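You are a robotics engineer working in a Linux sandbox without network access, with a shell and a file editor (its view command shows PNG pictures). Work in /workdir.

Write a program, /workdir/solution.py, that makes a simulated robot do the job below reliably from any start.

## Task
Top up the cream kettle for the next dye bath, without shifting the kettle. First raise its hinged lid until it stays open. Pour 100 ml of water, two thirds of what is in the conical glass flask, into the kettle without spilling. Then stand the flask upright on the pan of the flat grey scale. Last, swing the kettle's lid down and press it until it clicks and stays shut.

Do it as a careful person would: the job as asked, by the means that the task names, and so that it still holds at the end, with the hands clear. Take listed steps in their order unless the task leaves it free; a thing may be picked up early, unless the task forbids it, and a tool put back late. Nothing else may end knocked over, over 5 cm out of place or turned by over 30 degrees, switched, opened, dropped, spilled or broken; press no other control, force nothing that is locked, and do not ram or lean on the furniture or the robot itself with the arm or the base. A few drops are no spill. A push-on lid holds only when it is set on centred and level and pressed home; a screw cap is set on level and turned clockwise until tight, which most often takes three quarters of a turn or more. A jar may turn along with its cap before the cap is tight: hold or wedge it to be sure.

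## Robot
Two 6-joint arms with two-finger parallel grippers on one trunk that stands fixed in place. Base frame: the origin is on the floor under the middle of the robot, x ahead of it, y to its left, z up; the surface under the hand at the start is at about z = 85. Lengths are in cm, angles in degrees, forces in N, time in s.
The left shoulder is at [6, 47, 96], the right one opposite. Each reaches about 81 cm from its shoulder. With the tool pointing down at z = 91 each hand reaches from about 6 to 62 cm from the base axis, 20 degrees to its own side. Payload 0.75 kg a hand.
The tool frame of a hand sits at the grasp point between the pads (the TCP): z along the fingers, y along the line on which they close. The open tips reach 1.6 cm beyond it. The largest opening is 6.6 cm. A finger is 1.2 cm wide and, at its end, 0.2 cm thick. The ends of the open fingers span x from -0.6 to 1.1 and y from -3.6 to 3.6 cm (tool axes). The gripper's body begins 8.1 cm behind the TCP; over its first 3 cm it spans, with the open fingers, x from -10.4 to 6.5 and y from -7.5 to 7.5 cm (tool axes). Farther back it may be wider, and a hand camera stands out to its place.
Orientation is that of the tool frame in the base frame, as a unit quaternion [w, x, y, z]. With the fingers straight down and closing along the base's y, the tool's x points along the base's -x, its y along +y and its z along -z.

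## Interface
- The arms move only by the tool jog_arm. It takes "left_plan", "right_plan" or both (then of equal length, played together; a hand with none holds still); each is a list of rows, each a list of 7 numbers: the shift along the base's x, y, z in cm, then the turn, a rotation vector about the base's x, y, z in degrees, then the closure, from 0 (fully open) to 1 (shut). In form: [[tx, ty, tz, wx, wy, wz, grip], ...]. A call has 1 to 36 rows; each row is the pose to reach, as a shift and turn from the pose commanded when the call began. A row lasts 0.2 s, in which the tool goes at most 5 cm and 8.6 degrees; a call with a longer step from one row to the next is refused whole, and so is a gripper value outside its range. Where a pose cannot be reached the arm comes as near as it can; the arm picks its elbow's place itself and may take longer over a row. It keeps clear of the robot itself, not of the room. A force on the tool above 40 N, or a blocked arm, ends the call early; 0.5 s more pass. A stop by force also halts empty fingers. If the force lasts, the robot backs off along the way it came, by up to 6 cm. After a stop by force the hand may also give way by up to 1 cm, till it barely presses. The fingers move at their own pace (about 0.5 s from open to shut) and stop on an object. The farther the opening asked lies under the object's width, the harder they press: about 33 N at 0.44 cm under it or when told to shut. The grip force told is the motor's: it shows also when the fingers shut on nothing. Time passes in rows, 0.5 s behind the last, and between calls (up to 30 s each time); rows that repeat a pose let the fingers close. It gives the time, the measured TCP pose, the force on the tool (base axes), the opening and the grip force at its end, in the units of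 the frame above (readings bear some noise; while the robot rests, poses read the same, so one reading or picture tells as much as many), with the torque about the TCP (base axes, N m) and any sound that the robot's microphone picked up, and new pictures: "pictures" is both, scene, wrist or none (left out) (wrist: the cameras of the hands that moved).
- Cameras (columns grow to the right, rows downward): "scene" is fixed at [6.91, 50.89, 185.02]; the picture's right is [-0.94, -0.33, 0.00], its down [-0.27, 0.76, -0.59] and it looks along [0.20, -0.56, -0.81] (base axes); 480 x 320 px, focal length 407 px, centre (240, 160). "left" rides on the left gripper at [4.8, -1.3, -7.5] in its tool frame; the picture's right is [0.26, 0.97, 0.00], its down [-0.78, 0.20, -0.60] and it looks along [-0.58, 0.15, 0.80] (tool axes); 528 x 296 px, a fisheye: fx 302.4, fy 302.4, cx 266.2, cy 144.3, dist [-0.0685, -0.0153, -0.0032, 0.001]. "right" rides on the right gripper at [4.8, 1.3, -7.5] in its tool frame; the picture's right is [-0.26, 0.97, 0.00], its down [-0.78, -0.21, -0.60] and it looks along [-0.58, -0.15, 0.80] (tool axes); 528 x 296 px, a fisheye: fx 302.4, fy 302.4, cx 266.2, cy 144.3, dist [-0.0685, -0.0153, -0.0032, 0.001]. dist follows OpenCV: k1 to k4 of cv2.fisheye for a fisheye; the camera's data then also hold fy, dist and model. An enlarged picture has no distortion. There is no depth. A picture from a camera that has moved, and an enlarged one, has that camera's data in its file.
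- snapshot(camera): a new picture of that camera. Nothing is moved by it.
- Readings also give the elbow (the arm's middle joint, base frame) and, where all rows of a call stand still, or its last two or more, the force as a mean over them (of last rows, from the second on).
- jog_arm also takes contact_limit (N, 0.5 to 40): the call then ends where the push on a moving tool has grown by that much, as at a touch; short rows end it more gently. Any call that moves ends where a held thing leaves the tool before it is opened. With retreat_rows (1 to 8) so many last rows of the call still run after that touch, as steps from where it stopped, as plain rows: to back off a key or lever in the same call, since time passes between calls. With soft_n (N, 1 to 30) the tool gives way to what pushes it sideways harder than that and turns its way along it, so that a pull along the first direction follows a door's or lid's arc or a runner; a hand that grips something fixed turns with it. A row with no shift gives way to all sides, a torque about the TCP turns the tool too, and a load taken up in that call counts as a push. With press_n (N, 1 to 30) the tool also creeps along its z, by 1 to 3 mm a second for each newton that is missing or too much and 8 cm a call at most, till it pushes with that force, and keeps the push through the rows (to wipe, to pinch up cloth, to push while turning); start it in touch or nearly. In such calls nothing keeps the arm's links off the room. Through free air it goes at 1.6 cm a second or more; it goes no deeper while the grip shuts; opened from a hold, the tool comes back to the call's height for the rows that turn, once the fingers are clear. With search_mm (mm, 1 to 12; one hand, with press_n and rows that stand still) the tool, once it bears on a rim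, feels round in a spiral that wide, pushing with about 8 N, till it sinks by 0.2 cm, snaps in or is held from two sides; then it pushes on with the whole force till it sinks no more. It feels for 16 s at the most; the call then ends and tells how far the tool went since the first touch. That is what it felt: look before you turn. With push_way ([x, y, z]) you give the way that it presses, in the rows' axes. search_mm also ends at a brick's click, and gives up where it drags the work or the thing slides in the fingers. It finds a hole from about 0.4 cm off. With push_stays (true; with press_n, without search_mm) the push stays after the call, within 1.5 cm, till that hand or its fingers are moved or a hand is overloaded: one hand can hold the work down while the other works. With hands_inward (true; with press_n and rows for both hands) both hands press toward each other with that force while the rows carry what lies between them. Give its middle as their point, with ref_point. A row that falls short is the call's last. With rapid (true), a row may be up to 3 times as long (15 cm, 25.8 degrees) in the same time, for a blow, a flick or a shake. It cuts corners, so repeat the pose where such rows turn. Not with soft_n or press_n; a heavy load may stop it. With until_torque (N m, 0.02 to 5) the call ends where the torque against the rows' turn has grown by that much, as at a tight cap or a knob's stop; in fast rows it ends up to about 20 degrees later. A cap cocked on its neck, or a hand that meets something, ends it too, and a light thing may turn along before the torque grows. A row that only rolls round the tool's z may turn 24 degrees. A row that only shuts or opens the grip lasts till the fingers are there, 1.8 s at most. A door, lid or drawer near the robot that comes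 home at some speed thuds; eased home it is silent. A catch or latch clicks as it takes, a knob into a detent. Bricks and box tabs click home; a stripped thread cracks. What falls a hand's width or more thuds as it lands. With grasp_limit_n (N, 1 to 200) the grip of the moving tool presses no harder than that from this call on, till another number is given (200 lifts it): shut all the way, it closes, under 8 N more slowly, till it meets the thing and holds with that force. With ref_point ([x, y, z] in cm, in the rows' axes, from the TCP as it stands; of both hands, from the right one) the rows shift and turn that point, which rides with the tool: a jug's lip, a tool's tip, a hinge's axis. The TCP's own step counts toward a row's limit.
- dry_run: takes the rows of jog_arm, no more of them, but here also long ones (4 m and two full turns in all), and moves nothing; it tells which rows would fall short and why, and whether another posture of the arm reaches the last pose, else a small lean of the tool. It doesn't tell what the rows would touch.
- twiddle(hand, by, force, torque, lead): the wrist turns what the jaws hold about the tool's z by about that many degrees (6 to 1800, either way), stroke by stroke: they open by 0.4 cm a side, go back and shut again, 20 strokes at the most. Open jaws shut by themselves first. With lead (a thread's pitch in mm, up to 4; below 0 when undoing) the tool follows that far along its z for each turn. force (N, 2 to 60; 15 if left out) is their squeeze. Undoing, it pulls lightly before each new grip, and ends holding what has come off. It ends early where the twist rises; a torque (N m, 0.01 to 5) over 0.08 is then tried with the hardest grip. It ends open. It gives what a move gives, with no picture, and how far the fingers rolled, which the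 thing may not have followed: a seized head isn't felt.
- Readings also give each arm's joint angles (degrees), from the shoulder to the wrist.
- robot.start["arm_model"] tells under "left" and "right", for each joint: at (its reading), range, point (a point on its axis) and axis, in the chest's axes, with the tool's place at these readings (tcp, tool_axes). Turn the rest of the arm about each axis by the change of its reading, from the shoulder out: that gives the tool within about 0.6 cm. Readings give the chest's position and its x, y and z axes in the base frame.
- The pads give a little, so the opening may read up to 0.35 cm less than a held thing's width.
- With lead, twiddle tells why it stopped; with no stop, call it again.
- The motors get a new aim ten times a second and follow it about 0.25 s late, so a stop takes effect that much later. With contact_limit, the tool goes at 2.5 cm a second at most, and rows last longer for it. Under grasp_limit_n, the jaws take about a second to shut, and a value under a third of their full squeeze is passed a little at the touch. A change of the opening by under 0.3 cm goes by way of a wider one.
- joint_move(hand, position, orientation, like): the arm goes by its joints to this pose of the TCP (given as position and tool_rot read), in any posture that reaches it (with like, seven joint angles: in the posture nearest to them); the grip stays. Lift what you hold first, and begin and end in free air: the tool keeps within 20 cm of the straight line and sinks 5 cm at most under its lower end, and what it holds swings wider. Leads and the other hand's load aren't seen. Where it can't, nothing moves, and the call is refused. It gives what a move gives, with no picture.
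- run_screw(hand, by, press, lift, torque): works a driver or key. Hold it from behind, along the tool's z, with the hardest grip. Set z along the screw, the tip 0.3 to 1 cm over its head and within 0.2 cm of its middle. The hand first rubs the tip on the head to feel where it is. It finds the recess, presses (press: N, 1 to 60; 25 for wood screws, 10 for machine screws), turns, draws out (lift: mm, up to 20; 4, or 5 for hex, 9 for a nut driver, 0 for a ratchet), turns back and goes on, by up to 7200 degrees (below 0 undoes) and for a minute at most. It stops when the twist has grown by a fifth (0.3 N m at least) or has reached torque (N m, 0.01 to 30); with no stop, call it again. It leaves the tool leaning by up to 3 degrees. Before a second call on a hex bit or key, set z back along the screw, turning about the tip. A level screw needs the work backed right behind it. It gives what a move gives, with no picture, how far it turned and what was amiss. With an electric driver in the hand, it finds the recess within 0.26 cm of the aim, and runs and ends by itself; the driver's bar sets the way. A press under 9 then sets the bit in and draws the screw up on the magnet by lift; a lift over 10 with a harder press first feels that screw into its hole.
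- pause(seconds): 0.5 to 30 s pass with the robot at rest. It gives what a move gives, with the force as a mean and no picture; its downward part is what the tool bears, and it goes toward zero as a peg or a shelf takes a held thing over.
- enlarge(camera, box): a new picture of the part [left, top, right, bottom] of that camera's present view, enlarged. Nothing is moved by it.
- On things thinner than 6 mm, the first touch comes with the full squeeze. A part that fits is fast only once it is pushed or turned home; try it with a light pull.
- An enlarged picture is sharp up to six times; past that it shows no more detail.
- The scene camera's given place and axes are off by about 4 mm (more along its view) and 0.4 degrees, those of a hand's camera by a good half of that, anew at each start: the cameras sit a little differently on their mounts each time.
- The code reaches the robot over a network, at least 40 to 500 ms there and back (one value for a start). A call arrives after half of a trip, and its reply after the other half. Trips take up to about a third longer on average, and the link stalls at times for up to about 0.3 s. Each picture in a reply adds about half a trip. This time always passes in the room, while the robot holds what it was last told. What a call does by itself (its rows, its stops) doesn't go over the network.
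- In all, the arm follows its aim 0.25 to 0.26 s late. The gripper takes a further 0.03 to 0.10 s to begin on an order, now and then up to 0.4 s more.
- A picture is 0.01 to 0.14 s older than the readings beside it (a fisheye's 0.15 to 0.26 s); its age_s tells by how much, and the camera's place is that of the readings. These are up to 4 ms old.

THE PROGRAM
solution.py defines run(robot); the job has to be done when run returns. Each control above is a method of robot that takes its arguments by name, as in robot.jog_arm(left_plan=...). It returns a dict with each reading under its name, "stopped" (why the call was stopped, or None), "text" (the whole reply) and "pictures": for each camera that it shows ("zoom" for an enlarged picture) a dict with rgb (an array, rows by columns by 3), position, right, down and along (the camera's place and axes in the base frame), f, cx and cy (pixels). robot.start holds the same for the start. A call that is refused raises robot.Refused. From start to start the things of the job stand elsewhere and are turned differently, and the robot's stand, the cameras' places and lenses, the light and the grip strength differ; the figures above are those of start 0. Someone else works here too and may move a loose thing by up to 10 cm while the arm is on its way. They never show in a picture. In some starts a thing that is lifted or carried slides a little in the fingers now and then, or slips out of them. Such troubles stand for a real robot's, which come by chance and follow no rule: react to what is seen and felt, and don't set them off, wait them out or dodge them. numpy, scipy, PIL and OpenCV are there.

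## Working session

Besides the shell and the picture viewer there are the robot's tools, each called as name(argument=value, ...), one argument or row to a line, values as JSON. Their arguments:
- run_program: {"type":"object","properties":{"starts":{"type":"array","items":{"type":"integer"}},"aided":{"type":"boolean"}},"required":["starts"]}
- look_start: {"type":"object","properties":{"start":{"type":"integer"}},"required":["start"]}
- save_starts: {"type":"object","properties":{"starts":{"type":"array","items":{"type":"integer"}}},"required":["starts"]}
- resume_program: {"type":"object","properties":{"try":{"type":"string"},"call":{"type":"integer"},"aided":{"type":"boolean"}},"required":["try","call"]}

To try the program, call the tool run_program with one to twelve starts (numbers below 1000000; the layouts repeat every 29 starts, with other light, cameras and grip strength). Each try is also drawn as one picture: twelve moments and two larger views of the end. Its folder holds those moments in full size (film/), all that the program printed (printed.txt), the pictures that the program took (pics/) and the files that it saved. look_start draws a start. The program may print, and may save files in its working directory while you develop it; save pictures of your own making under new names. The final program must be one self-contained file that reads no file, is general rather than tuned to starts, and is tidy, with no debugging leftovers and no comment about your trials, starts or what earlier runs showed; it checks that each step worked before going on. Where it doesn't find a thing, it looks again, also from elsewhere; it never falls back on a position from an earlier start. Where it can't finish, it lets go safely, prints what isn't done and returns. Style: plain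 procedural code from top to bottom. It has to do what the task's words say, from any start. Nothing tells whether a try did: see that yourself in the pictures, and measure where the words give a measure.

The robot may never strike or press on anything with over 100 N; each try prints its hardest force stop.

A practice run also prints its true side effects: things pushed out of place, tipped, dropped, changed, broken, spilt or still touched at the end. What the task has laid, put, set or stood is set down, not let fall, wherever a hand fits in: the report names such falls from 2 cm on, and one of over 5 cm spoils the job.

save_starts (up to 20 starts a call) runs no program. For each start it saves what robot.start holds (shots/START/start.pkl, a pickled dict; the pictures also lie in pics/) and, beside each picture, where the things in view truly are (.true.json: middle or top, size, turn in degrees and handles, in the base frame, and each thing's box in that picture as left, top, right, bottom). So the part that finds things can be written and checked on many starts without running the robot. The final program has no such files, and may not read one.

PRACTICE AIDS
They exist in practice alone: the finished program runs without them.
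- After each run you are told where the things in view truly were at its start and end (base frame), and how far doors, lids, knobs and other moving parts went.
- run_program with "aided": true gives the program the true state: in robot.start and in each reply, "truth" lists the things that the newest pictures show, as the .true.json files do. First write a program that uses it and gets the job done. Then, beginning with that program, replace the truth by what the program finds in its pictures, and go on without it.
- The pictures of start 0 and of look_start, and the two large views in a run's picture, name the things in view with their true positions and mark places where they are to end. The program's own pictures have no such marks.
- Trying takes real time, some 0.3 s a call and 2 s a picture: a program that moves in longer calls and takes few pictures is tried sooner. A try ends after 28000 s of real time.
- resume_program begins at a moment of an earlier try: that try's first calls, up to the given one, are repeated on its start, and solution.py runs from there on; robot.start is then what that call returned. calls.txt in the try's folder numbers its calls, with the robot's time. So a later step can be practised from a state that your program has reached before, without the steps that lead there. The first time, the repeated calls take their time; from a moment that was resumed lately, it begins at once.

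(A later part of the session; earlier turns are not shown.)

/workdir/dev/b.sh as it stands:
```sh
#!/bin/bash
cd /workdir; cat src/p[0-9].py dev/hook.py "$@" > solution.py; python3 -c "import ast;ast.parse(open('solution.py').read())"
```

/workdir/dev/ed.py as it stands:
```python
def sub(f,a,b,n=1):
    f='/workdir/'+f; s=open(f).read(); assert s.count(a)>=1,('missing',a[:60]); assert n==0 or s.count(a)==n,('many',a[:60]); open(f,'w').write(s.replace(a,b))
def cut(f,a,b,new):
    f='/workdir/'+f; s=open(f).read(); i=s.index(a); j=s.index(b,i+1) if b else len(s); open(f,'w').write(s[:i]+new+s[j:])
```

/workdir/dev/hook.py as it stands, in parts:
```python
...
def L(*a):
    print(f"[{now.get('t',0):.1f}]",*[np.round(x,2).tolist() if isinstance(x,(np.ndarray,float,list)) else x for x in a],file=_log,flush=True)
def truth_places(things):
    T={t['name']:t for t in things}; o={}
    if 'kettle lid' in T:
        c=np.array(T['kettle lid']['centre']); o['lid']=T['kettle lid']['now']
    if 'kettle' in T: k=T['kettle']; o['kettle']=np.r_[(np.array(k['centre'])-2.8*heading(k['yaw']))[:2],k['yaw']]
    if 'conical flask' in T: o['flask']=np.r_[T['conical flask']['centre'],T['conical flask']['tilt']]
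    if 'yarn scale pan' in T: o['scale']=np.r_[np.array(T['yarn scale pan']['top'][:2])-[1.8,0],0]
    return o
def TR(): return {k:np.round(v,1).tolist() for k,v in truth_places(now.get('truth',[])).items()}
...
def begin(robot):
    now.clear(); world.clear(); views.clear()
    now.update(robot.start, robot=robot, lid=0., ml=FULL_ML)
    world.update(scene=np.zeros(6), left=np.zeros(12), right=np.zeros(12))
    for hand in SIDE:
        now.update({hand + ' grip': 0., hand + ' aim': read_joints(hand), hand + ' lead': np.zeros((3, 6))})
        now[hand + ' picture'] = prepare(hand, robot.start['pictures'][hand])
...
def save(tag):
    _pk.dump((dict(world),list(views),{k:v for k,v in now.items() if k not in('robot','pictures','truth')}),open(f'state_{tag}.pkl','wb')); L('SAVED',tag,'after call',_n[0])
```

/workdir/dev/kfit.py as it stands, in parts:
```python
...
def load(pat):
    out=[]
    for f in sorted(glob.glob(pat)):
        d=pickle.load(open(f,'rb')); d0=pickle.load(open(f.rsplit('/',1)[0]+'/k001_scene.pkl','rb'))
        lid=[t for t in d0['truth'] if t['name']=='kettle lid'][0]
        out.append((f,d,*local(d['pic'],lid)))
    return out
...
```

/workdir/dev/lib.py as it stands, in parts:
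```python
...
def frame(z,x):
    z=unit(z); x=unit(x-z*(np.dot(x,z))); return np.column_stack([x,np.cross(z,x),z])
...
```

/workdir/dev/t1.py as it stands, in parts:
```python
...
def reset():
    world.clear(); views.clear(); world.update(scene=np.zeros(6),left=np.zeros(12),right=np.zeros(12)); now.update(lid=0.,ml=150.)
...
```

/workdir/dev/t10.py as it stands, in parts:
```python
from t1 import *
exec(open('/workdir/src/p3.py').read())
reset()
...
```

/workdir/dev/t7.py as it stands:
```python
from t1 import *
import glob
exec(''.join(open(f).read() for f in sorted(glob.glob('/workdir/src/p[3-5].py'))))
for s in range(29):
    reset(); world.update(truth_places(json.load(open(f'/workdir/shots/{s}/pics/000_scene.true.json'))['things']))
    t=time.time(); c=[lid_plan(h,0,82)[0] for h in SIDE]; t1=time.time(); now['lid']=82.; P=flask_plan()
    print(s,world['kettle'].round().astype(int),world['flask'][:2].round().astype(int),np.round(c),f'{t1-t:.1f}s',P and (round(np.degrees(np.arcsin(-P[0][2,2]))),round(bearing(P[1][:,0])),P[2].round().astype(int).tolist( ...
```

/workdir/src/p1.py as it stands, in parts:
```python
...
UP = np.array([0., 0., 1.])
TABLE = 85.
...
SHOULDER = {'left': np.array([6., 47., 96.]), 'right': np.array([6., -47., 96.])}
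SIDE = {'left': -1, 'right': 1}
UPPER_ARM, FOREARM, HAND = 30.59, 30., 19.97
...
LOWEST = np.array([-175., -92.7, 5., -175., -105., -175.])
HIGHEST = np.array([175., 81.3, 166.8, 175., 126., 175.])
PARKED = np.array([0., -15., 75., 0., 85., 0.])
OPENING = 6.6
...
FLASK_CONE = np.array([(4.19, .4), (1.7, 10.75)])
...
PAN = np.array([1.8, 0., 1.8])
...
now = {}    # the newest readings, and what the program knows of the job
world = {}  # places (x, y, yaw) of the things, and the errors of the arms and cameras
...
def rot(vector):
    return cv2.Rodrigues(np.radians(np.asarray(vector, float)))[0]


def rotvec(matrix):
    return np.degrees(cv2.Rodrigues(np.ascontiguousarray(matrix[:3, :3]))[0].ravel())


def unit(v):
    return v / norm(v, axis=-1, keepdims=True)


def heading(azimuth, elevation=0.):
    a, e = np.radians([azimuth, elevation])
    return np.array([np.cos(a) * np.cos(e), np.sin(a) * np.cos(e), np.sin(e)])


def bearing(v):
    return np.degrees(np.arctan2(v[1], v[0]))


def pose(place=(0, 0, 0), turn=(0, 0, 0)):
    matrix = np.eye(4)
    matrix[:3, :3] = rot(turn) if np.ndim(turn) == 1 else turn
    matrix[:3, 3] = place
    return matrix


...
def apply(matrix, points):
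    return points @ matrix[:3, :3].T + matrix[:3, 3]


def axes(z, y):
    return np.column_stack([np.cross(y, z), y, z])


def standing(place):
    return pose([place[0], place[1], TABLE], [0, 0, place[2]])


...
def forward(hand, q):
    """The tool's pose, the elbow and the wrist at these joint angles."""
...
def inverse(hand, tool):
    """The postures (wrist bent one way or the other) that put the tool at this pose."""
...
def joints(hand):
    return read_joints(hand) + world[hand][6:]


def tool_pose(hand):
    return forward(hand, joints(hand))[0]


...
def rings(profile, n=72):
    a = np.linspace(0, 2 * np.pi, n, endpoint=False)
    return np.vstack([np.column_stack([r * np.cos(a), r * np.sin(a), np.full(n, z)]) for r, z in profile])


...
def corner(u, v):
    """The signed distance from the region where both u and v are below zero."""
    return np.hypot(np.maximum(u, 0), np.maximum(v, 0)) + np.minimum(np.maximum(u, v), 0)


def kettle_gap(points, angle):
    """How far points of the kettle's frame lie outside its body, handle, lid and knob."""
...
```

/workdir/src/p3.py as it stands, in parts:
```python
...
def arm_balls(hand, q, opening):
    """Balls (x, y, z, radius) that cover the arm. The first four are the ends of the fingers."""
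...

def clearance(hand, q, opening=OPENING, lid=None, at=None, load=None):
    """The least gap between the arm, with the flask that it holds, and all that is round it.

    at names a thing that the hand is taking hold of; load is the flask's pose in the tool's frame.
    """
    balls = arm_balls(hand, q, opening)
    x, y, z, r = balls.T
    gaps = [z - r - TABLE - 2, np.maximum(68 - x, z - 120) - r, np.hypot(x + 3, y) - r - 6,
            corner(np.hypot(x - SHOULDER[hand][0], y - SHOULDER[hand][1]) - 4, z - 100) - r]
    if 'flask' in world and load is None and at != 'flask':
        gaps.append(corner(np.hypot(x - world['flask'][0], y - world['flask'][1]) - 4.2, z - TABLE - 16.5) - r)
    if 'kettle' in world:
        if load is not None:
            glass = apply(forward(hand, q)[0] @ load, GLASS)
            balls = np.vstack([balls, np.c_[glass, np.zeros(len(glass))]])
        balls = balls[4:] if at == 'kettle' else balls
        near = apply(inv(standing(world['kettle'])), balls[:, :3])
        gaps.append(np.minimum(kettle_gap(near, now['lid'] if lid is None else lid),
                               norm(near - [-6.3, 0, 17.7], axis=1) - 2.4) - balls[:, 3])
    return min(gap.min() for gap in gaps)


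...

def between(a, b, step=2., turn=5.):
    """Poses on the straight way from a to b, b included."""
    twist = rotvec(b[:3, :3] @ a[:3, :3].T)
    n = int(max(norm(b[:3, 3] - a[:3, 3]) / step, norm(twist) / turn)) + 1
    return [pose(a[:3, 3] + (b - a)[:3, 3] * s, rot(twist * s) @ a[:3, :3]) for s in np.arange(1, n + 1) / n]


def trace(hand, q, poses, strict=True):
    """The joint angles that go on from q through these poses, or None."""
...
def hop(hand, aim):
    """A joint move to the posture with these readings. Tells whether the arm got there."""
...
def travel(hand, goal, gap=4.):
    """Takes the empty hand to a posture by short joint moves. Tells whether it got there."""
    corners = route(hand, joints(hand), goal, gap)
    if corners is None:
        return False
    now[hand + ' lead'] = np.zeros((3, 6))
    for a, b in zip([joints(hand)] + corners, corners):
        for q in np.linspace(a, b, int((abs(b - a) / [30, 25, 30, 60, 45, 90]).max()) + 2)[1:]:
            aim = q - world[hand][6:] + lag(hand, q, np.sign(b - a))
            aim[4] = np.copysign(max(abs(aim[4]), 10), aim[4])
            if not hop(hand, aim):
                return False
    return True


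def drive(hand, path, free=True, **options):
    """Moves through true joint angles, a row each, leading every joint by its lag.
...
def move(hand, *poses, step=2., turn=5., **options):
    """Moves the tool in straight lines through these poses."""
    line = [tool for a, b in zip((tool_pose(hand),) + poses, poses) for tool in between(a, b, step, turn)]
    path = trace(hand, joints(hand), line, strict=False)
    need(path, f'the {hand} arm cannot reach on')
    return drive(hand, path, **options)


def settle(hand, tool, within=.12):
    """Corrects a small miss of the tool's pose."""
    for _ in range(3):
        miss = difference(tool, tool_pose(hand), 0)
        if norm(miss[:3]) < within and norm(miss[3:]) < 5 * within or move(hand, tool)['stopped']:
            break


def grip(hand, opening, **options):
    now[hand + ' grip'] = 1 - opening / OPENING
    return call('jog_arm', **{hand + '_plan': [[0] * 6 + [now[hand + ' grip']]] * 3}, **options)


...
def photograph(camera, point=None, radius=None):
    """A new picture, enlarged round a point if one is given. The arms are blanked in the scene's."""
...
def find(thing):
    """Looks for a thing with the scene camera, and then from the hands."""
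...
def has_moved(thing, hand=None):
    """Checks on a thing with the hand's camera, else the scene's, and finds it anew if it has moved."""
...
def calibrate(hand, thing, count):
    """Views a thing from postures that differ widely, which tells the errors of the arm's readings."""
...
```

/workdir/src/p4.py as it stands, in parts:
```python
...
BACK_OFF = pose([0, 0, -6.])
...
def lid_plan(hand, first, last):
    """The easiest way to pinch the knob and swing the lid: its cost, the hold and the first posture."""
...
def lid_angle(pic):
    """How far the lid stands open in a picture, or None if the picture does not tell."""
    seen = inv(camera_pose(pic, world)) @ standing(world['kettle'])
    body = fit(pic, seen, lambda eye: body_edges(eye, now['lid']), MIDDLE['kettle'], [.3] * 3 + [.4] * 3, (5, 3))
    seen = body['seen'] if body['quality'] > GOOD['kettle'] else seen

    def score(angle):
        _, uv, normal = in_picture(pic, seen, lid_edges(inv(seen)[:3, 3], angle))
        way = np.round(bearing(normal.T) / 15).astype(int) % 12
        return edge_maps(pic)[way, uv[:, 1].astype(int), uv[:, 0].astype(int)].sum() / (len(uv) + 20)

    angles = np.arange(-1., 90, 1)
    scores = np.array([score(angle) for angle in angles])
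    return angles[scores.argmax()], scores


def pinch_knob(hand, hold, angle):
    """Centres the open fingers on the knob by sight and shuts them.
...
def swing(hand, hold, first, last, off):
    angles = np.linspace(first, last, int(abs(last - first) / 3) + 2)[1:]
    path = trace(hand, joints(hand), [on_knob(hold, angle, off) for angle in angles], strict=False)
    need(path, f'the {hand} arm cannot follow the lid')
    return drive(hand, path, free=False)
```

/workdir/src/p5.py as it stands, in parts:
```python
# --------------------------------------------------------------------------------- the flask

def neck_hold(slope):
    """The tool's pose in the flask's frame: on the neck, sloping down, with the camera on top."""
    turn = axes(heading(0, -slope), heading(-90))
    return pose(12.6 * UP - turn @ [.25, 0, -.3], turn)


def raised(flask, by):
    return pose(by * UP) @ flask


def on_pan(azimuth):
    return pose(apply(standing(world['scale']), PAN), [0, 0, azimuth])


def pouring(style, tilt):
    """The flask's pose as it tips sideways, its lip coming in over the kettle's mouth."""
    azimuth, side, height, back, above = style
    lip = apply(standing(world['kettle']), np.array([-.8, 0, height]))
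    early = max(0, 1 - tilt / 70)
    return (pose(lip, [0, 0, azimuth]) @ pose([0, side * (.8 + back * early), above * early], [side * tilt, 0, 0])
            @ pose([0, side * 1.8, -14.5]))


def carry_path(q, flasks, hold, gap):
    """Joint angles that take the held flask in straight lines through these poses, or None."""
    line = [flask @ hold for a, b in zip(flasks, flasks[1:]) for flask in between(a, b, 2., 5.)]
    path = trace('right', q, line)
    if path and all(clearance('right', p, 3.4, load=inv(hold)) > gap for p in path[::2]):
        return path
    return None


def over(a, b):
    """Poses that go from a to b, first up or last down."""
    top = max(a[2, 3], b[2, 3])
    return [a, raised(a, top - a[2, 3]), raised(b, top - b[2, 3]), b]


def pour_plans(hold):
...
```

```bash
cd /workdir; python3 - <<'E'
import sys; sys.path.insert(0,'dev')
from ed import *
cut('src/p3.py','def clearance(','def between(','''def clearance(hand, q, opening=OPENING, lid=None, at=None, hold=None):
    """The least gap between the arm, with the flask that it holds, and all that is round it.

    at names a thing that the hand is taking hold of; hold is the tool's pose in the held flask's frame.
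    """
    balls = arm_balls(hand, q, opening)
    x, y, z, r = balls.T
    upper = unit(forward(hand, q)[1] - SHOULDER[hand])
    off = balls[:20, :3] - SHOULDER[hand]
    gaps = [z - r - TABLE, np.maximum(68 - x, z - 120) - r, np.hypot(x + 3, y) - r - 6,
            corner(np.hypot(x - SHOULDER[hand][0], y - SHOULDER[hand][1]) - 4, z - 100) - r,
            norm(off - np.clip(off @ upper, 0, UPPER_ARM)[:, None] * upper, axis=1) - r[:20] - 2]
    gaps[0] -= CLUTTER if at == 'flask' or hold is not None else 2 * CLUTTER
    if 'flask' in world and hold is None and at != 'flask':
        gaps.append(corner(np.hypot(x - world['flask'][0], y - world['flask'][1]) - 4.2, z - TABLE - 16.5) - r)
    if 'kettle' in world:
        if hold is not None:
            glass = apply(forward(hand, q)[0] @ inv(hold), GLASS)
            balls = np.vstack([balls, np.c_[glass, np.zeros(len(glass))]])
        balls = balls[4:] if at == 'kettle' else balls
        near = apply(inv(standing(world['kettle'])), balls[:, :3])
        gaps.append(np.minimum(kettle_gap(near, now['lid'] if lid is None else lid),
                               norm(near - [-6.3, 0, 17.7], axis=1) - 2.4) - balls[:, 3])
    return min(gap.min() for gap in gaps)


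GLASS = rings([(np.interp(z, *FLASK_CONE.T[::-1]), z) for z in np.linspace(0, 14.5, 9)], 12)
CLUTTER = 1.2


def comfortable(q):
    """Away from the joints' stops and from the postures in which the tool is hard to steer."""
    return min((q - LOWEST).min(), (HIGHEST - q).min()) > 6 and q[2] > 18 and 13 < abs(q[4]) < 112


''')
open('src/p5.py','w').write('''# --------------------------------------------------------------------------------- the flask

FROM_FLASK = pose([0, 0, -7.])
LIFT = 7.


def neck_hold(slope):
    """The tool's pose in the flask's frame: on the neck, sloping down, with the camera on top."""
    turn = axes(heading(0, -slope), heading(-90))
    return pose(12.2 * UP - turn @ [.25, 0, -.3], turn)


def raised(flask, by):
    return pose(by * UP) @ flask


def on_pan(azimuth):
    return pose(apply(standing(world['scale']), PAN), [0, 0, azimuth])


def pouring(style, tilt):
    """The flask's pose as it tips to one side, its lip coming in over the kettle's mouth."""
    lip, azimuth, side, away = style
    early = max(0, 1 - tilt / 70) * np.array(away)
    return (pose(apply(standing(world['kettle']), lip), [0, 0, azimuth])
            @ pose((early + [0, .8, 0]) * [1, side, 1], [side * tilt, 0, 0]) @ pose([0, side * 1.8, -14.5]))


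def room(path, hold):
    """The least gap along a path with the flask in the hand."""
    gap = 2.5
    for q in path or []:
        gap = min(gap, clearance('right', q, 3.4, hold=hold))
        if gap < 1.2:
            break
    return gap if path and gap >= 1.2 else 0


def carry_path(q, goal, hold):
    """Joint angles that take the upright flask to a pose, swinging round the shoulder, or None."""
    start = forward('right', q)[0]
    for rise in (0, 6, 12):
        for end in inverse('right', goal @ hold):
            if end[4] * q[4] < 0:
                continue
            twist = rotvec(goal @ hold @ inv(start))
            tools = []
            for s in np.linspace(0, 1, int(abs(end - q).max() / 3.5) + 4)[1:]:
                wrist = forward('right', q + (end - q) * s)[2] + rise * np.sin(np.pi * s) * UP
                tools.append(pose(wrist, rot(twist * s) @ start[:3, :3]) @ pose([0, 0, HAND]))
            path = trace('right', q, tools)
            if room(path, hold):
                return path
    return None


def pour_styles(hold):
    """The ways to hold the tipped flask over the kettle, best first, each with a posture in it."""
    found = []
    radial = bearing(world['kettle'] - SHOULDER['right'])
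    spots = [(-.5, 0), (-2, 0), (1, 0), (-.5, 1.5), (-.5, -1.5)]
    for azimuth, side, spot in itertools.product(radial + np.arange(-100, 101, 8), (1, -1), spots):
        for height in (24, 25, 26.5, 28, 30, 32, 34, 36):
            style = np.array([*spot, height]), azimuth, side
            tools = [pouring((*style, 0), tilt) @ hold for tilt in (97, 84, 70)]
            paths = list(filter(None, [trace('right', q, tools) for q in inverse('right', tools[0])]))
            gap = paths and room(paths[0], hold)
            for path in paths if gap else []:
                ease = min(abs(path[1][4]), path[1][2] - 8, 30) / 15 - abs(azimuth - radial) / 100
                found.append((gap + ease - .35 * height - .4 * norm(np.add(spot, [.5, 0])), style, path[-1]))
            if gap > 2 if paths else True:
                break
    return [plan[1:] for plan in sorted(found, key=lambda plan: -plan[0])]


def set_down_path(q, hold):
    """The way from this posture to above the pan, and the flask's pose on the pan, or None."""
    azimuth = bearing((forward('right', q)[0] @ inv(hold))[:, 0]) - q[0]
    azimuth += bearing(world['scale'] - SHOULDER['right'])
    for turn in sorted(range(-60, 61, 10), key=abs):
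        goal = on_pan(azimuth + turn)
        path = carry_path(q, raised(goal, 5), hold)
        down = path and trace('right', path[-1], [goal @ hold, goal @ hold @ FROM_FLASK])
        if down and room(down[:1], hold) and clearance('right', down[1], at='flask') > 1:
            return path, goal
    return None


def pour_plan(postures, hold):
    """A style of pouring that can be reached from one of these postures: the style, which one, the way."""
    for style, tipped in pour_styles(hold)[:60]:
        for away in ((0, 12, 3), (-8, 10, 1), (-15, 4, 1), (-4, 7, 8), (0, 0, 13), (-16, 0, 5)):
            tools = [pouring((*style, away), tilt) @ hold for tilt in range(60, -1, -10)]
            path = trace('right', tipped, tools)
            if not room(path, hold):
                continue
            for q in sorted(postures, key=lambda q: norm((q - path[-1])[3:]))[:3]:
                way = carry_path(q, pouring((*style, away), 0), hold)
                if way and abs(way[-1] - path[-1]).max() < 1 and set_down_path(way[-1], hold):
                    return (*style, away), q, way
    return None


def flask_plan():
    """How to take the flask so that it can be tipped and set down: the hold and the posture before it."""
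    plans = []
    for slope in (20, 11, 32):
        hold, before = neck_hold(slope), {}
        for azimuth in range(-180, 180, 8):
            flask = standing([*world['flask'][:2], azimuth])
            tools = [flask @ hold @ FROM_FLASK, flask @ hold, raised(flask, LIFT) @ hold]
            for path in filter(None, [trace('right', q, tools) for q in inverse('right', tools[0])]):
                if min(clearance('right', q, at='flask') for q in path) > 1.2:
                    before[tuple(path[-1])] = path[0]
        plan = before and pour_plan([np.array(q) for q in before], hold)
        if plan:
            plans.append((plan[0][0][2], slope, hold, before[tuple(plan[1])], plan))
            if plan[0][0][2] < 27:
                break
    return min(plans)[2:] if plans else None
''')
open('dev/t7.py','w').write('''from t1 import *
import glob
exec(''.join(open(f).read() for f in sorted(glob.glob('/workdir/src/p[3-5].py'))))
for s in map(int,sys.argv[1:]) if sys.argv[1:] else range(29):
    reset(); world.update(truth_places(json.load(open(f'/workdir/shots/{s}/pics/000_scene.true.json'))['things']))
    t=time.time(); c=[lid_plan(h,0,82)[0] for h in SIDE]; t1=time.time(); now['lid']=82.; P=flask_plan(); rad=bearing(world['kettle']-SHOULDER['right'])
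    print(s,np.round(c),f'{t1-t:.1f}s',P and (round(np.degrees(np.arcsin(-P[0][2,2]))),P[1].round().astype(int).tolist(),P[2][0][0].tolist(),round(P[2][0][1]-rad),*P[2][0][2:],P[2][2][-1].round().astype(int).tolist()),f'{time.time()-t1:.1f}s',flush=True)
''')
E
cd dev; time python3 t7.py
```

```text
0 [159. 148.] 0.3s (20, [-34, -20, 148, 77, 75, 54], [-2, 0, 25], 36, -1, (-15, 4, 1), [32, 51, 40, 68, 68, 98]) 0.8s
1 [149. 144.] 0.3s (20, [-51, -45, 158, 75, 73, 72], [-2, 0, 25], 12, 1, (-16, 0, 5), [57, -2, 106, 69, 18, 106]) 1.6s
2 [inf inf] 0.2s (11, [76, 7, 138, -85, 80, -36], [-0.5, -1.5, 25.0], -28, 1, (-15, 4, 1), [83, 46, 54, -84, 54, -86]) 0.6s
3 [229.  inf] 0.2s (20, [104, -41, 157, 109, -83, 115], [-0.5, 0.0, 26.5], -28, -1, (0, 12, 3), [56, 26, 73, 119, -24, 66]) 0.9s
4 [142. 142.] 0.3s (20, [-23, -15, 145, 94, 54, 54], [-2.0, 0.0, 26.5], 12, 1, (-16, 0, 5), [56, -18, 116, 57, 23, 118]) 1.9s
5 [143. 178.] 0.2s (20, [-49, -46, 158, 73, 78, 71], [-0.5, 0.0, 26.5], 12, 1, (-16, 0, 5), [58, -3, 104, 64, 22, 111]) 1.4s
6 [142. 157.] 0.3s (20, [0, -40, 156, 83, 55, 71], [-0.5, 0.0, 26.5], 12, 1, (-16, 0, 5), [54, -9, 110, 63, 23, 111]) 1.5s
7 [228.  inf] 0.2s (20, [62, -16, 146, 86, -53, 126], [-0.5, 0.0, 26.5], -20, -1, (-8, 10, 1), [55, 15, 92, 103, -15, 82]) 1.0s
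8 [ inf 143.] 0.2s (11, [67, -16, 157, -85, 80, -40], [-0.5, 0.0, 26.5], -20, 1, (-15, 4, 1), [88, 23, 87, -94, 46, -73]) 3.4s
9 [155.  inf] 0.2s (20, [-15, -31, 153, 93, 47, 63], [-2, 0, 25], 12, 1, (-16, 0, 5), [51, 8, 95, 67, 18, 108]) 0.9s
10 [151.  inf] 0.2s (20, [2, -3, 136, -84, -53, -129], [-0.5, -1.5, 25.0], 20, 1, (-8, 10, 1), [70, 20, 89, -98, -16, -88]) 0.8s
11 [143. 147.] 0.3s (20, [-71, -15, 145, 53, 99, 40], [-2.0, 0.0, 26.5], 12, 1, (-16, 0, 5), [58, -16, 115, 58, 22, 117]) 1.6s
12 [ inf 255.] 0.2s (11, [80, -16, 157, 92, -78, 140], [-0.5, -1.5, 36.0], -20, -1, (-8, 10, 1), [66, 15, 79, 111, -19, 72]) 2.3s
13 [164.  inf] 0.2s (11, [-53, -18, 158, -96, -81, -140], [1, 0, 36], 12, 1, (-15, 4, 1), [63, 9, 87, -114, -13, -68]) 2.4s
14 [177.  inf] 0.2s (20, [50, -16, 146, 88, -56, 126], [-2, 0, 25], -12, -1, (-16, 0, 5), [64, 17, 84, 120, -18, 65]) 0.4s
15 [172.  inf] 0.2s (11, [-36, 4, 141, 85, 80, 36], [-0.5, 0.0, 26.5], 28, -1, (-8, 10, 1), [32, 57, 31, 75, 55, 100]) 1.6s
16 [ inf 250.] 0.2s (11, [74, 1, 144, 93, -79, 144], [-0.5, 0.0, 36.0], -28, -1, (0, 12, 3), [58, 25, 62, 121, -27, 60]) 3.2s
17 [189. 251.] 0.2s (11, [-11, 25, 111, 79, 85, 44], [-0.5, 1.5, 30.0], 36, -1, (-15, 4, 1), [34, 44, 48, 79, 68, 93]) 2.4s
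18 [139.  inf] 0.2s (20, [-15, -27, 152, -85, -47, -120], [-0.5, -1.5, 25.0], 20, 1, (-8, 10, 1), [58, 16, 94, -94, -16, -92]) 1.0s
19 [161. 261.] 0.2s (11, [68, -5, 150, -78, 85, -35], [-0.5, -1.5, 34.0], -28, 1, (-16, 0, 5), [84, 27, 60, -75, 57, -102]) 3.4s
20 [151.  inf] 0.3s (11, [-36, 1, 144, -82, -71, -145], [1, 0, 36], 20, 1, (-15, 4, 1), [51, 3, 94, -101, -30, -84]) 2.9s
21 [184. 266.] 0.2s (11, [-25, 2, 142, 81, 83, 35], [-0.5, 1.5, 30.0], 28, -1, (-15, 4, 1), [33, 37, 60, 81, 57, 90]) 1.9s
22 [166.  inf] 0.2s (20, [115, -35, 155, -62, 97, -54], [-2, 0, 25], -12, -1, (-16, 0, 5), [72, -1, 105, -70, 19, -105]) 1.1s
23 [142. 182.] 0.3s (20, [-84, -12, 143, 49, 102, 37], [-2, 0, 25], 12, 1, (-16, 0, 5), [50, -10, 114, 68, 20, 107]) 1.5s
24 [183.  inf] 0.3s (20, [59, -26, 151, -93, 50, -60], [-0.5, 0.0, 26.5], -20, -1, (-8, 10, 1), [61, 12, 96, -79, 15, -96]) 1.1s
25 [151.  inf] 0.2s (20, [-11, -10, 142, 92, 57, 52], [-0.5, -1.5, 25.0], 12, 1, (-16, 0, 5), [55, 6, 98, 70, 21, 104]) 1.0s
26 [207.  inf] 0.2s (20, [95, -36, 155, -68, 88, -60], [-0.5, 0.0, 26.5], -28, -1, (0, 12, 3), [57, 12, 92, -70, 21, -104]) 1.4s
27 [145.  inf] 0.2s (20, [0, -15, 146, -81, -48, -127], [-0.5, 0.0, 26.5], 20, 1, (-15, 4, 1), [53, 11, 98, -98, -27, -91]) 1.1s
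28 [145.  inf] 0.2s (20, [-27, -28, 152, 92, 50, 61], [-2, 0, 25], 12, 1, (-16, 0, 5), [57, -1, 105, 70, 19, 105]) 1.1s
real	0m53.995s
user	0m53.193s
sys	0m0.082s
```

```bash
cd /workdir; python3 - <<'E'
import sys; sys.path.insert(0,'dev')
from ed import *
sub('src/p3.py','''            if not hop(hand, aim):
                return False
''','''            if not hop(hand, aim) and drive(hand, np.linspace(joints(hand), q, 12)[1:])['stopped']:
                return False
''')
sub('src/p4.py','return angles[scores.argmax()], scores','return angles[scores.argmax()] if scores.max() > 1.8 * np.median(scores) else None')
E
cat > dev/x5.py <<'E'
def run(robot):
    begin(robot)
    for th in ('kettle','flask','scale'): find(th)
    hand=min(SIDE,key=lambda h: lid_plan(h,0,80)[0]+(h=='right')*50)
    calibrate(hand,'kettle',4)
    _,hold,q=lid_plan(hand,0,80)
    grip(hand,4.6); L('travel',travel(hand,q,3.)); L('moved',has_moved('kettle',hand))
    off=pinch_knob(hand,hold,0); L('off',off,TR())
    swing(hand,hold,0,80,off); L(TR())
    grip(hand,4.6); move(hand,tool_pose(hand)@BACK_OFF); now['lid']=82.
    L('lid',lid_angle(photograph(hand)),lid_angle(photograph('scene',apply(standing(world['kettle']),14*UP),20)),TR())
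    L('travel',travel(hand,PARKED,3.))
    calibrate('right','flask',3); calibrate('right','scale',2)
    hold,q,plan=flask_plan(); L('plan',q,plan[0])
    L('travel',travel('right',q,3.)); L('moved',has_moved('flask','right'))
    az=bearing(forward('right',q)[0][:,2]); goal=standing([*world['flask'][:2],az])@hold
    move('right',goal@pose([0,0,-3.5])); L('moved',has_moved('flask','right'))
    goal=standing([*world['flask'][:2],az])@hold
    move('right',goal); settle('right',goal); photograph('right')
    grip('right',0,grasp_limit_n=200); photograph('right')
    move('right',raised(goal,LIFT)); photograph('right'); L(TR())
    now['hold']=hold
    plan=pour_plan([joints('right')],hold); L(plan[0]); now['style']=plan[0]
    drive('right',plan[2]); photograph('right'); L(TR()); save('ready')
    print(TR())
E
dev/b.sh dev/x5.py
```

```text
(no output)
```

run_program(
  starts=[3,13],
  aided=true,
)

```text
start 3: the program ran to its end; ended at 130 s after 96 calls; force stops 0; side effects: flask is still touched; picture: runs/016_start3/film.png
truly, at the start (base frame, cm): kettle lid middle [38.0, 11.5, 104.9], turned to -0.0 degrees (shut 0.0, open 82.0); conical flask middle [28.9, -35.0, 92.2], turned 40.0 degrees; kettle middle [38.9, 14.2, 94.8], turned 72.0 degrees; yarn scale pan top [45.8, -15.0, 86.8], turned -90.0 degrees; wad of wool waste middle [29.5, -50.5, 85.7], turned 10.0 degrees; wad of wool waste middle [35.0, -53.5, 85.7], turned -40.0 degrees; wad of wool waste middle [41.0, -51.5, 85.7], turned -90.0 degrees; empty paper tube middle [50.0, -64.0, 86.4], turned 90.0 degrees; yarn scale tare button middle [35.4, -20.5, 86.9], slid to -0.0 (shut 0.0, open 0.2); lint roller middle [60.2, -34.9, 87.6], turned 0.0 degrees;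 threaded madder yarn cop middle [70.0, -59.0, 101.8], turned -90.0 degrees; rust yarn cop middle [53.5, 72.5, 87.6], turned 83.0 degrees
truly, at the end (base frame, cm): kettle lid middle [39.5, 16.4, 110.6], turned to 82.0 degrees (shut 0.0, open 82.0); conical flask middle [45.6, -0.1, 104.8], turned 61.0 degrees; kettle middle [38.9, 14.3, 94.8], turned 73.0 degrees; yarn scale pan top [45.8, -15.0, 86.8], turned -90.0 degrees; kettle switch middle [48.8, 13.8, 87.2], turned to 0.0 degrees (shut 0.0, open 14.0); yarn scale middle [44.0, -15.0, 85.9], turned -90.0 degrees; yarn scale tare button middle [35.4, -20.5, 86.9], slid to -0.0 (shut 0.0, open 0.2); navy yarn ball middle [60.6, 22.6, 87.3], turned -173.0 degrees; denim heather yarn cop middle [70.5, 18.5, 87.5], turned -70.0 degrees; silver marl yarn cop middle [73.7, 23.2, 91.9], turned 83.0 degrees; lint roller middle [60.2, -34.9, 87.6], turned 0.0 degrees; black and white yarn ball middle [80.1, 16.2, 88.0], turned 111.0 degrees; charcoal marl yarn cop middle [80.6, 14.0, 92.5], turned 80.0 degrees
truly, parts that move: kettle lid turns from 0 (shut) to 82 (open) degrees: -0 at the start, -0 to 82 on the way, 82 at the end; yarn scale tare button slides from 0 (shut) to 2 (open) mm: -0 at the start, -0 to -0 on the way, -0 at the end; kettle switch turns from 0 (shut) to 14 (open) degrees: -0 at the start, -0 to -0 on the way, 0 at the end; lint roller drum turns from 0 (shut) to 360 (open) degrees: -0 at the start, -0 to -0 on the way, -0 at the end; left bench drawer slides from 0 (shut) to 330 (open) mm: 0 at the start, 0 to 0 on the way, 0 at the end; stapler arm turns from 0 (shut) to 9 (open) degrees: -0 at the start, -0 to -0 on the way, -0 at the end
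{'lid': 82.0, 'kettle': [38.1, 11.6, 73.0], 'flask': [45.6, -0.1, 104.7, 6.0], 'scale': [44.0, -15.0, 0.0]}

start 13: the program ran to its end; ended at 144 s after 102 calls; force stops 0; side effects: flask is still touched; picture: runs/016_start13/film.png
truly, at the start (base frame, cm): kettle lid middle [37.5, 16.1, 104.9], turned to -0.0 degrees (shut 0.0, open 82.0); conical flask middle [33.1, -39.3, 92.2], turned -171.0 degrees; kettle middle [35.4, 14.2, 94.8], turned -136.0 degrees; yarn scale pan top [45.8, -15.0, 86.8], turned -90.0 degrees; wad of wool waste middle [29.5, -50.5, 85.7], turned 10.0 degrees; wad of wool waste middle [35.0, -53.5, 85.7], turned -40.0 degrees; wad of wool waste middle [41.0, -51.5, 85.7], turned -90.0 degrees; empty paper tube middle [50.0, -64.0, 86.4], turned 90.0 degrees; yarn scale tare button middle [35.4, -20.5, 86.9], slid to -0.0 (shut 0.0, open 0.2); lint roller middle [60.2, -34.9, 87.6], turned 0.0 degrees; kettle switch middle [27.0, 19.5, 87.2], turned to -0.0 degrees (shut 0.0, open 14.0); rust yarn cop middle [53.5, 72.5, 87.6], turned 83.0 degrees; threaded madder yarn cop middle [70.0, -59.0, 101.8], turned -90.0 degrees
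truly, at the end (base frame, cm): kettle lid middle [33.9, 12.7, 110.6], turned to 82.0 degrees (shut 0.0, open 82.0); conical flask middle [23.8, 4.0, 111.8], turned -128.0 degrees; kettle middle [35.5, 14.2, 94.8], turned -136.0 degrees; yarn scale pan top [45.8, -15.0, 86.8], turned -90.0 degrees; yarn scale tare button middle [35.4, -20.5, 86.9], slid to -0.0 (shut 0.0, open 0.2); yarn scale middle [44.0, -15.0, 85.9], turned -90.0 degrees
truly, parts that move: kettle lid turns from 0 (shut) to 82 (open) degrees: -0 at the start, -0 to 82 on the way, 82 at the end; yarn scale tare button slides from 0 (shut) to 2 (open) mm: -0 at the start, -0 to -0 on the way, -0 at the end; kettle switch turns from 0 (shut) to 14 (open) degrees: -0 at the start, -0 to -0 on the way, 0 at the end; lint roller drum turns from 0 (shut) to 360 (open) degrees: -0 at the start, -0 to -0 on the way, -0 at the end; stapler arm turns from 0 (shut) to 9 (open) degrees: -0 at the start, -0 to -0 on the way, -0 at the end
{'lid': 82.0, 'kettle': [37.5, 16.1, -136.0], 'flask': [23.8, 4.0, 111.8, 4.0], 'scale': [44.0, -15.0, 0.0]}
```

```bash
cd /workdir; grep -v "remember\|drive miss" runs/016_start3/log.txt | cut -c1-220 | tail -75; ls runs/016_start3 runs/016_start3/pics | tr '\n' ' '; cat dev/mont.py
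```

```text
[38.9]  call 31 joint_move left 0 q [-80, 26, 80, 67, 87, 74] F [0.4, -2.6, 4.6] w 4.6 0.1  
[38.9] travel True
[38.9]  fit 12 left 14.0 q 0.53
[38.9] moved False
[40.7]  call 33 jog_arm left 2 q [-75, 27, 81, 68, 83, 73] F [-0.3, -1.3, 4.5] w 4.6 0.1  
[41.8]  call 34 jog_arm left 1 q [-75, 26, 82, 69, 82, 73] F [2.9, -17.0, 0.2] w 4.6 0.1  
[43.0]  call 35 jog_arm left 2 q [-72, 27, 82, 70, 80, 73] F [-3.2, 6.2, 1.8] w 4.6 0.1  
[44.0]  call 36 jog_arm left 1 q [-72, 28, 82, 70, 79, 73] F [-6.1, 12.1, -0.1] w 4.6 0.1  
[44.0]  fit 13 left 22.1 q 0.55
[45.5]  call 38 jog_arm left 1 q [-72, 28, 82, 69, 80, 73] F [-1.6, 8.6, -0.3] w 4.6 0.1  
[46.5]  call 39 jog_arm left 1 q [-72, 28, 82, 69, 80, 72] F [-2.2, 13.1, -2.0] w 4.6 0.0  
[46.5]  fit 14 left 22.1 q 0.58
[50.2]  call 41 jog_arm left 3 q [-72, 28, 81, 69, 80, 73] F [-2.3, 6.3, 1.0] w 2.32 8.9  
[50.2] off [-0.33, -0.09, 0.07] {'lid': -0.0, 'kettle': [38.0, 11.5, 72.0], 'flask': [28.9, -35.0, 92.2, 0.0], 'scale': [44.0, -15.0, 0.0]}
[56.4]  call 42 jog_arm left 27 q [-45, -6, 101, 19, 28, 63] F [10.8, -10.8, 6.6] w 2.32 8.7  
[56.4] {'lid': 78.6, 'kettle': [38.1, 11.6, 73.0], 'flask': [28.9, -35.0, 92.2, 0.0], 'scale': [44.0, -15.0, 0.0]}
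[58.0]  call 43 jog_arm left 3 q [-45, -6, 101, 20, 28, 63] F [8.4, -8.0, 4.7] w 4.64 0.0  
[59.7]  call 44 jog_arm left 4 q [-48, -15, 103, 19, 37, 63] F [8.9, -7.9, 5.0] w 4.64 0.1  
[59.7]  fit 15 left 14.0 q 0.36
[59.7]  fit 16 scene 14.0 q 0.68
[59.7] lid 82.0 84.0 {'lid': 82.0, 'kettle': [38.1, 11.6, 73.0], 'flask': [28.9, -35.0, 92.2, 0.0], 'scale': [44.0, -15.0, 0.0]}
[62.5]  call 47 joint_move left 0 q [-23, -15, 89, 7, 61, 32] F [1.0, -0.8, -7.8] w 4.64 0.0  
[64.0]  call 48 joint_move left 0 q [1, -15, 75, -5, 85, 0] F [0.4, -1.7, -9.2] w 4.64 0.1  
[64.0] travel True
[65.7]  call 49 joint_move right 0 q [-30, -13, 100, 31, 109, 37] F [10.1, -5.3, 6.6] w 6.61 0.0  
[67.4]  call 50 joint_move right 0 q [-60, -19, 120, 61, 109, 75] F [8.7, -9.0, 3.3] w 6.61 0.1  
[68.7]  call 51 pause right 0 q [-60, -19, 120, 62, 109, 75] F [6.7, -8.3, 2.8] w 6.61 0.0  
[68.7]  fit 17 scene 6.0 q 0.6
[68.7]  fit 18 right 6.0 q 0.55
[71.5]  call 54 joint_move right 0 q [-57, 3, 114, 64, 108, 79] F [-8.3, 8.3, -2.6] w 6.61 0.1  
[73.0]  call 55 joint_move right 0 q [-54, 24, 107, 67, 106, 83] F [-9.4, 8.8, 1.2] w 6.61 0.2  
[74.3]  call 56 pause right 0 q [-54, 24, 107, 67, 106, 83] F [-8.5, 8.9, 2.0] w 6.61 0.1  
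[74.3]  fit 19 scene 6.0 q 0.6
[74.3]  fit 20 right 6.0 q 0.55
[77.2]  call 59 joint_move right 0 q [-82, 6, 132, 64, 105, 76] F [3.1, -12.8, -4.4] w 6.61 0.1  
[78.5]  call 60 pause right 0 q [-82, 5, 132, 64, 104, 76] F [1.2, -13.0, -4.8] w 6.61 0.1  
[78.5]  fit 21 scene 6.0 q 0.61
[78.5]  fit 22 right 6.0 q 0.53
[81.4]  call 63 joint_move right 0 q [-58, 16, 115, 67, 106, 54] F [-6.0, 10.4, 0.4] w 6.61 0.1  
[82.8]  call 64 joint_move right 0 q [-34, 27, 99, 71, 108, 32] F [-11.5, 8.6, 0.0] w 6.61 0.2  
[84.4]  call 65 joint_move right 0 q [-10, 37, 82, 74, 109, 10] F [-16.0, 3.3, 0.7] w 6.61 0.2  
[85.7]  call 66 pause right 0 q [-9, 38, 82, 74, 110, 10] F [-13.3, 1.8, 0.7] w 6.61 0.1  
[85.7]  fit 23 scene 1.8 q 0.78
[85.7]  fit 24 right 1.8 q 0.62
[88.2]  call 69 joint_move right 0 q [3, 33, 79, 61, 96, 18] F [-0.9, -1.1, -9.0] w 6.61 0.0  
[89.9]  call 70 joint_move right 0 q [24, 12, 94, 45, 62, 48] F [16.6, 5.6, 1.6] w 6.61 0.1  
[91.7]  call 71 joint_move right 0 q [44, -9, 110, 30, 26, 77] F [11.0, 8.1, 5.4] w 6.61 0.1  
[92.9]  call 72 joint_move right 0 q [42, -15, 120, 35, 22, 86] F [10.0, 8.5, 3.5] w 6.61 0.1  
[94.2]  call 73 pause right 0 q [42, -15, 120, 35, 22, 86] F [11.0, 8.2, 2.8] w 6.61 0.1  
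[94.2]  fit 25 scene 1.8 q 0.78
[94.2]  fit 26 right 1.8 q 0.73
[94.2] plan [102.75, -40.96, 156.67, 108.45, -82.11, 114.56] (array([-0.5,  0. , 26.5]), np.float64(33.497388268216845), -1, (0, 12, 3))
[100.0]  call 76 joint_move right 0 q [48, -29, 111, 56, 20, 107] F [0.3, -0.1, -5.4] w 6.61 0.1  
[101.4]  call 77 joint_move right 0 q [53, -43, 102, 77, 19, 129] F [2.1, -0.1, -5.6] w 6.61 0.1  
[103.3]  call 78 joint_move right 0 q [77, -53, 117, 109, -23, 138] F [-0.9, 4.7, 9.8] w 6.61 0.0  
[105.1]  call 79 joint_move right 0 q [94, -64, 131, 145, -61, 142] F [0.2, 4.9, 10.1] w 6.61 0.0  
[105.1] REFUSED joint_move it found no way there; nothing moved
[110.2]  call 80 jog_arm right 22 q [100, -44, 154, 117, -79, 114] F [-1.5, -6.8, 8.6] w 6.61 0.0  right hand out of reach, approached as far as the arm can: row 20 (row 20: the arm would meet the robot's body; short by 
[110.2] travel True
[110.2]  fit 27 right 6.0 q 0.52
[110.2] moved False
[112.3]  call 82 jog_arm right 3 q [73, -38, 156, 107, -53, 111] F [-5.2, -3.9, 9.9] w 6.61 0.1  
[112.3]  fit 28 right 6.0 q 0.58
[112.3] moved False
[114.2]  call 84 jog_arm right 2 q [57, -28, 154, 89, -39, 125] F [-8.7, -9.3, -1.9] w 6.61 0.1  
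[115.6]  call 85 jog_arm right 3 q [56, -28, 156, 90, -39, 124] F [6.1, 2.4, 3.8] w 6.61 0.1  
[117.0]  call 86 jog_arm right 3 q [56, -28, 156, 90, -39, 124] F [3.2, 1.1, 4.3] w 6.61 0.1  
[118.4]  call 87 jog_arm right 3 q [56, -28, 156, 90, -40, 124] F [3.3, -4.9, 7.8] w 6.61 0.0  
[120.5]  call 89 jog_arm right 3 q [56, -28, 156, 90, -40, 123] F [-2.9, 3.5, 1.1] w 3.46 31.5  
[122.8]  call 91 jog_arm right 4 q [56, -39, 145, 117, -43, 89] F [7.1, 1.2, -12.0] w 3.42 31.2  
[122.8] {'lid': 82.0, 'kettle': [38.1, 11.6, 73.0], 'flask': [28.9, -34.5, 98.9, 5.0], 'scale': [44.0, -15.0, 0.0]}
[122.8] (array([-0.5,  0. , 26.5]), np.float64(33.49980676336712), -1, (0, 12, 3))
[129.7]  call 93 jog_arm right 24 q [54, 28, 71, 142, -27, 55] F [-11.8, -14.6, -6.6] w 3.42 30.8  
[129.7] {'lid': 82.0, 'kettle': [38.1, 11.6, 73.0], 'flask': [45.6, -0.1, 104.7, 6.0], 'scale': [44.0, -15.0, 0.0]}
[129.7] SAVED ready after call 94
runs/016_start3: calls.txt f001_scene.jpg f002_scene.jpg f003_scene.jpg f004_scene.jpg f005_left.jpg f006_scene.jpg f007_left.jpg f008_scene.jpg f009_left.jpg f010_scene.jpg f011_left.jpg f012_left.jpg f013_left.jpg f014_left.jpg f015_left.jpg f016_scene.jpg f017_scene.jpg f018_right.jpg f019_scene.jpg f020_right.jpg f021_scene.jpg f022_right.jpg f023_scene.jpg f024_right.jpg f025_scene.jpg f026_right.jpg f027_right.jpg f028_right.jpg film film.png k001_scene.pkl k002_scene.pkl k003_scene.pkl k004_scene.pkl k005_scene.pkl k006_scene.pkl k009_scene.pkl k010_left.pkl k014_scene.pkl k015_left.pkl k019_scene.pkl k020_left.pkl k024_scene.pkl k025_left.pkl k032_left.pkl k037_left.pkl k040_left.pkl k045_left.pkl k046_scene.pkl k052_scene.pkl k053_right.pkl k057_scene.pkl k058_right.pkl k061_scene.pkl k062_right.pkl k067_scene.pkl k068_right.pkl k074_scene.pkl k075_right.pkl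 k081_right.pkl k083_right.pkl k088_right.pkl k090_right.pkl k092_right.pkl k094_right.pkl lag.txt log.txt pics printed.txt solution.py state_ready.pkl  runs/016_start3/pics: 000_left.json 000_left.png 000_right.json 000_right.png 000_scene.json 000_scene.png 001_scene.json 001_scene.png 002_zoom.json 002_zoom.png 003_scene.json 003_scene.png 004_zoom.json 004_zoom.png 005_scene.json 005_scene.png 006_zoom.json 006_zoom.png 010_zoom.json 010_zoom.png 011_left.json 011_left.png 017_zoom.json 017_zoom.png 018_left.json 018_left.png 023_zoom.json 023_zoom.png 024_left.json 024_left.png 029_zoom.json 029_zoom.png 030_left.json 030_left.png 039_left.json 039_left.png 045_left.json 045_left.png 048_left.json 048_left.png 055_left.json 055_left.png 056_zoom.json 056_zoom.png 064_zoom.json 064_zoom.png 065_right.json 065_right.png 070_zoom.json 070_zoom.png 071_right.json 071_right.png 074_zoom.json 074_zoom.png 075_right.json 075_right.png 082_zoom.json 082_zoom.png 083_right.json 083_right.png 090_zoom.json 090_zoom.png 091_right.json 091_right.png 101_right.json 101_right.png 103_right.json 103_right.png 109_right.json 109_right.png 111_right.json 111_right.png 113_right.json 113_right.png 116_right.json 116_right.png import sys,glob,pickle,numpy as np
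from PIL import Image,ImageDraw
def mont(fs,cols=3,w=640,out='/workdir/pics/a.png'):
    ims=[]
    for f in fs:
        if isinstance(f,str):
            im=Image.fromarray(pickle.load(open(f,'rb'))['pic']['rgb']) if f.endswith('pkl') else Image.open(f).convert('RGB'); lab='/'.join(f.split('/')[-3:])[-40:]
        else: im=Image.fromarray(f[0]); lab=f[1]
        im=im.resize((w,int(w*im.size[1]/im.size[0])),Image.LANCZOS); ImageDraw.Draw(im).text((3,3),lab,fill=(255,255,0)); ims.append(im)
    h=max(i.size[1] for i in ims); M=Image.new('RGB',(w*cols,h*((len(ims)+cols-1)//cols)))
    for i,im in enumerate(ims): M.paste(im,((i%cols)*w,(i//cols)*h))
    M.save(out)
if __name__=='__main__':
    mont(sys.argv[3:],int(sys.argv[1]),int(sys.argv[2]))
```

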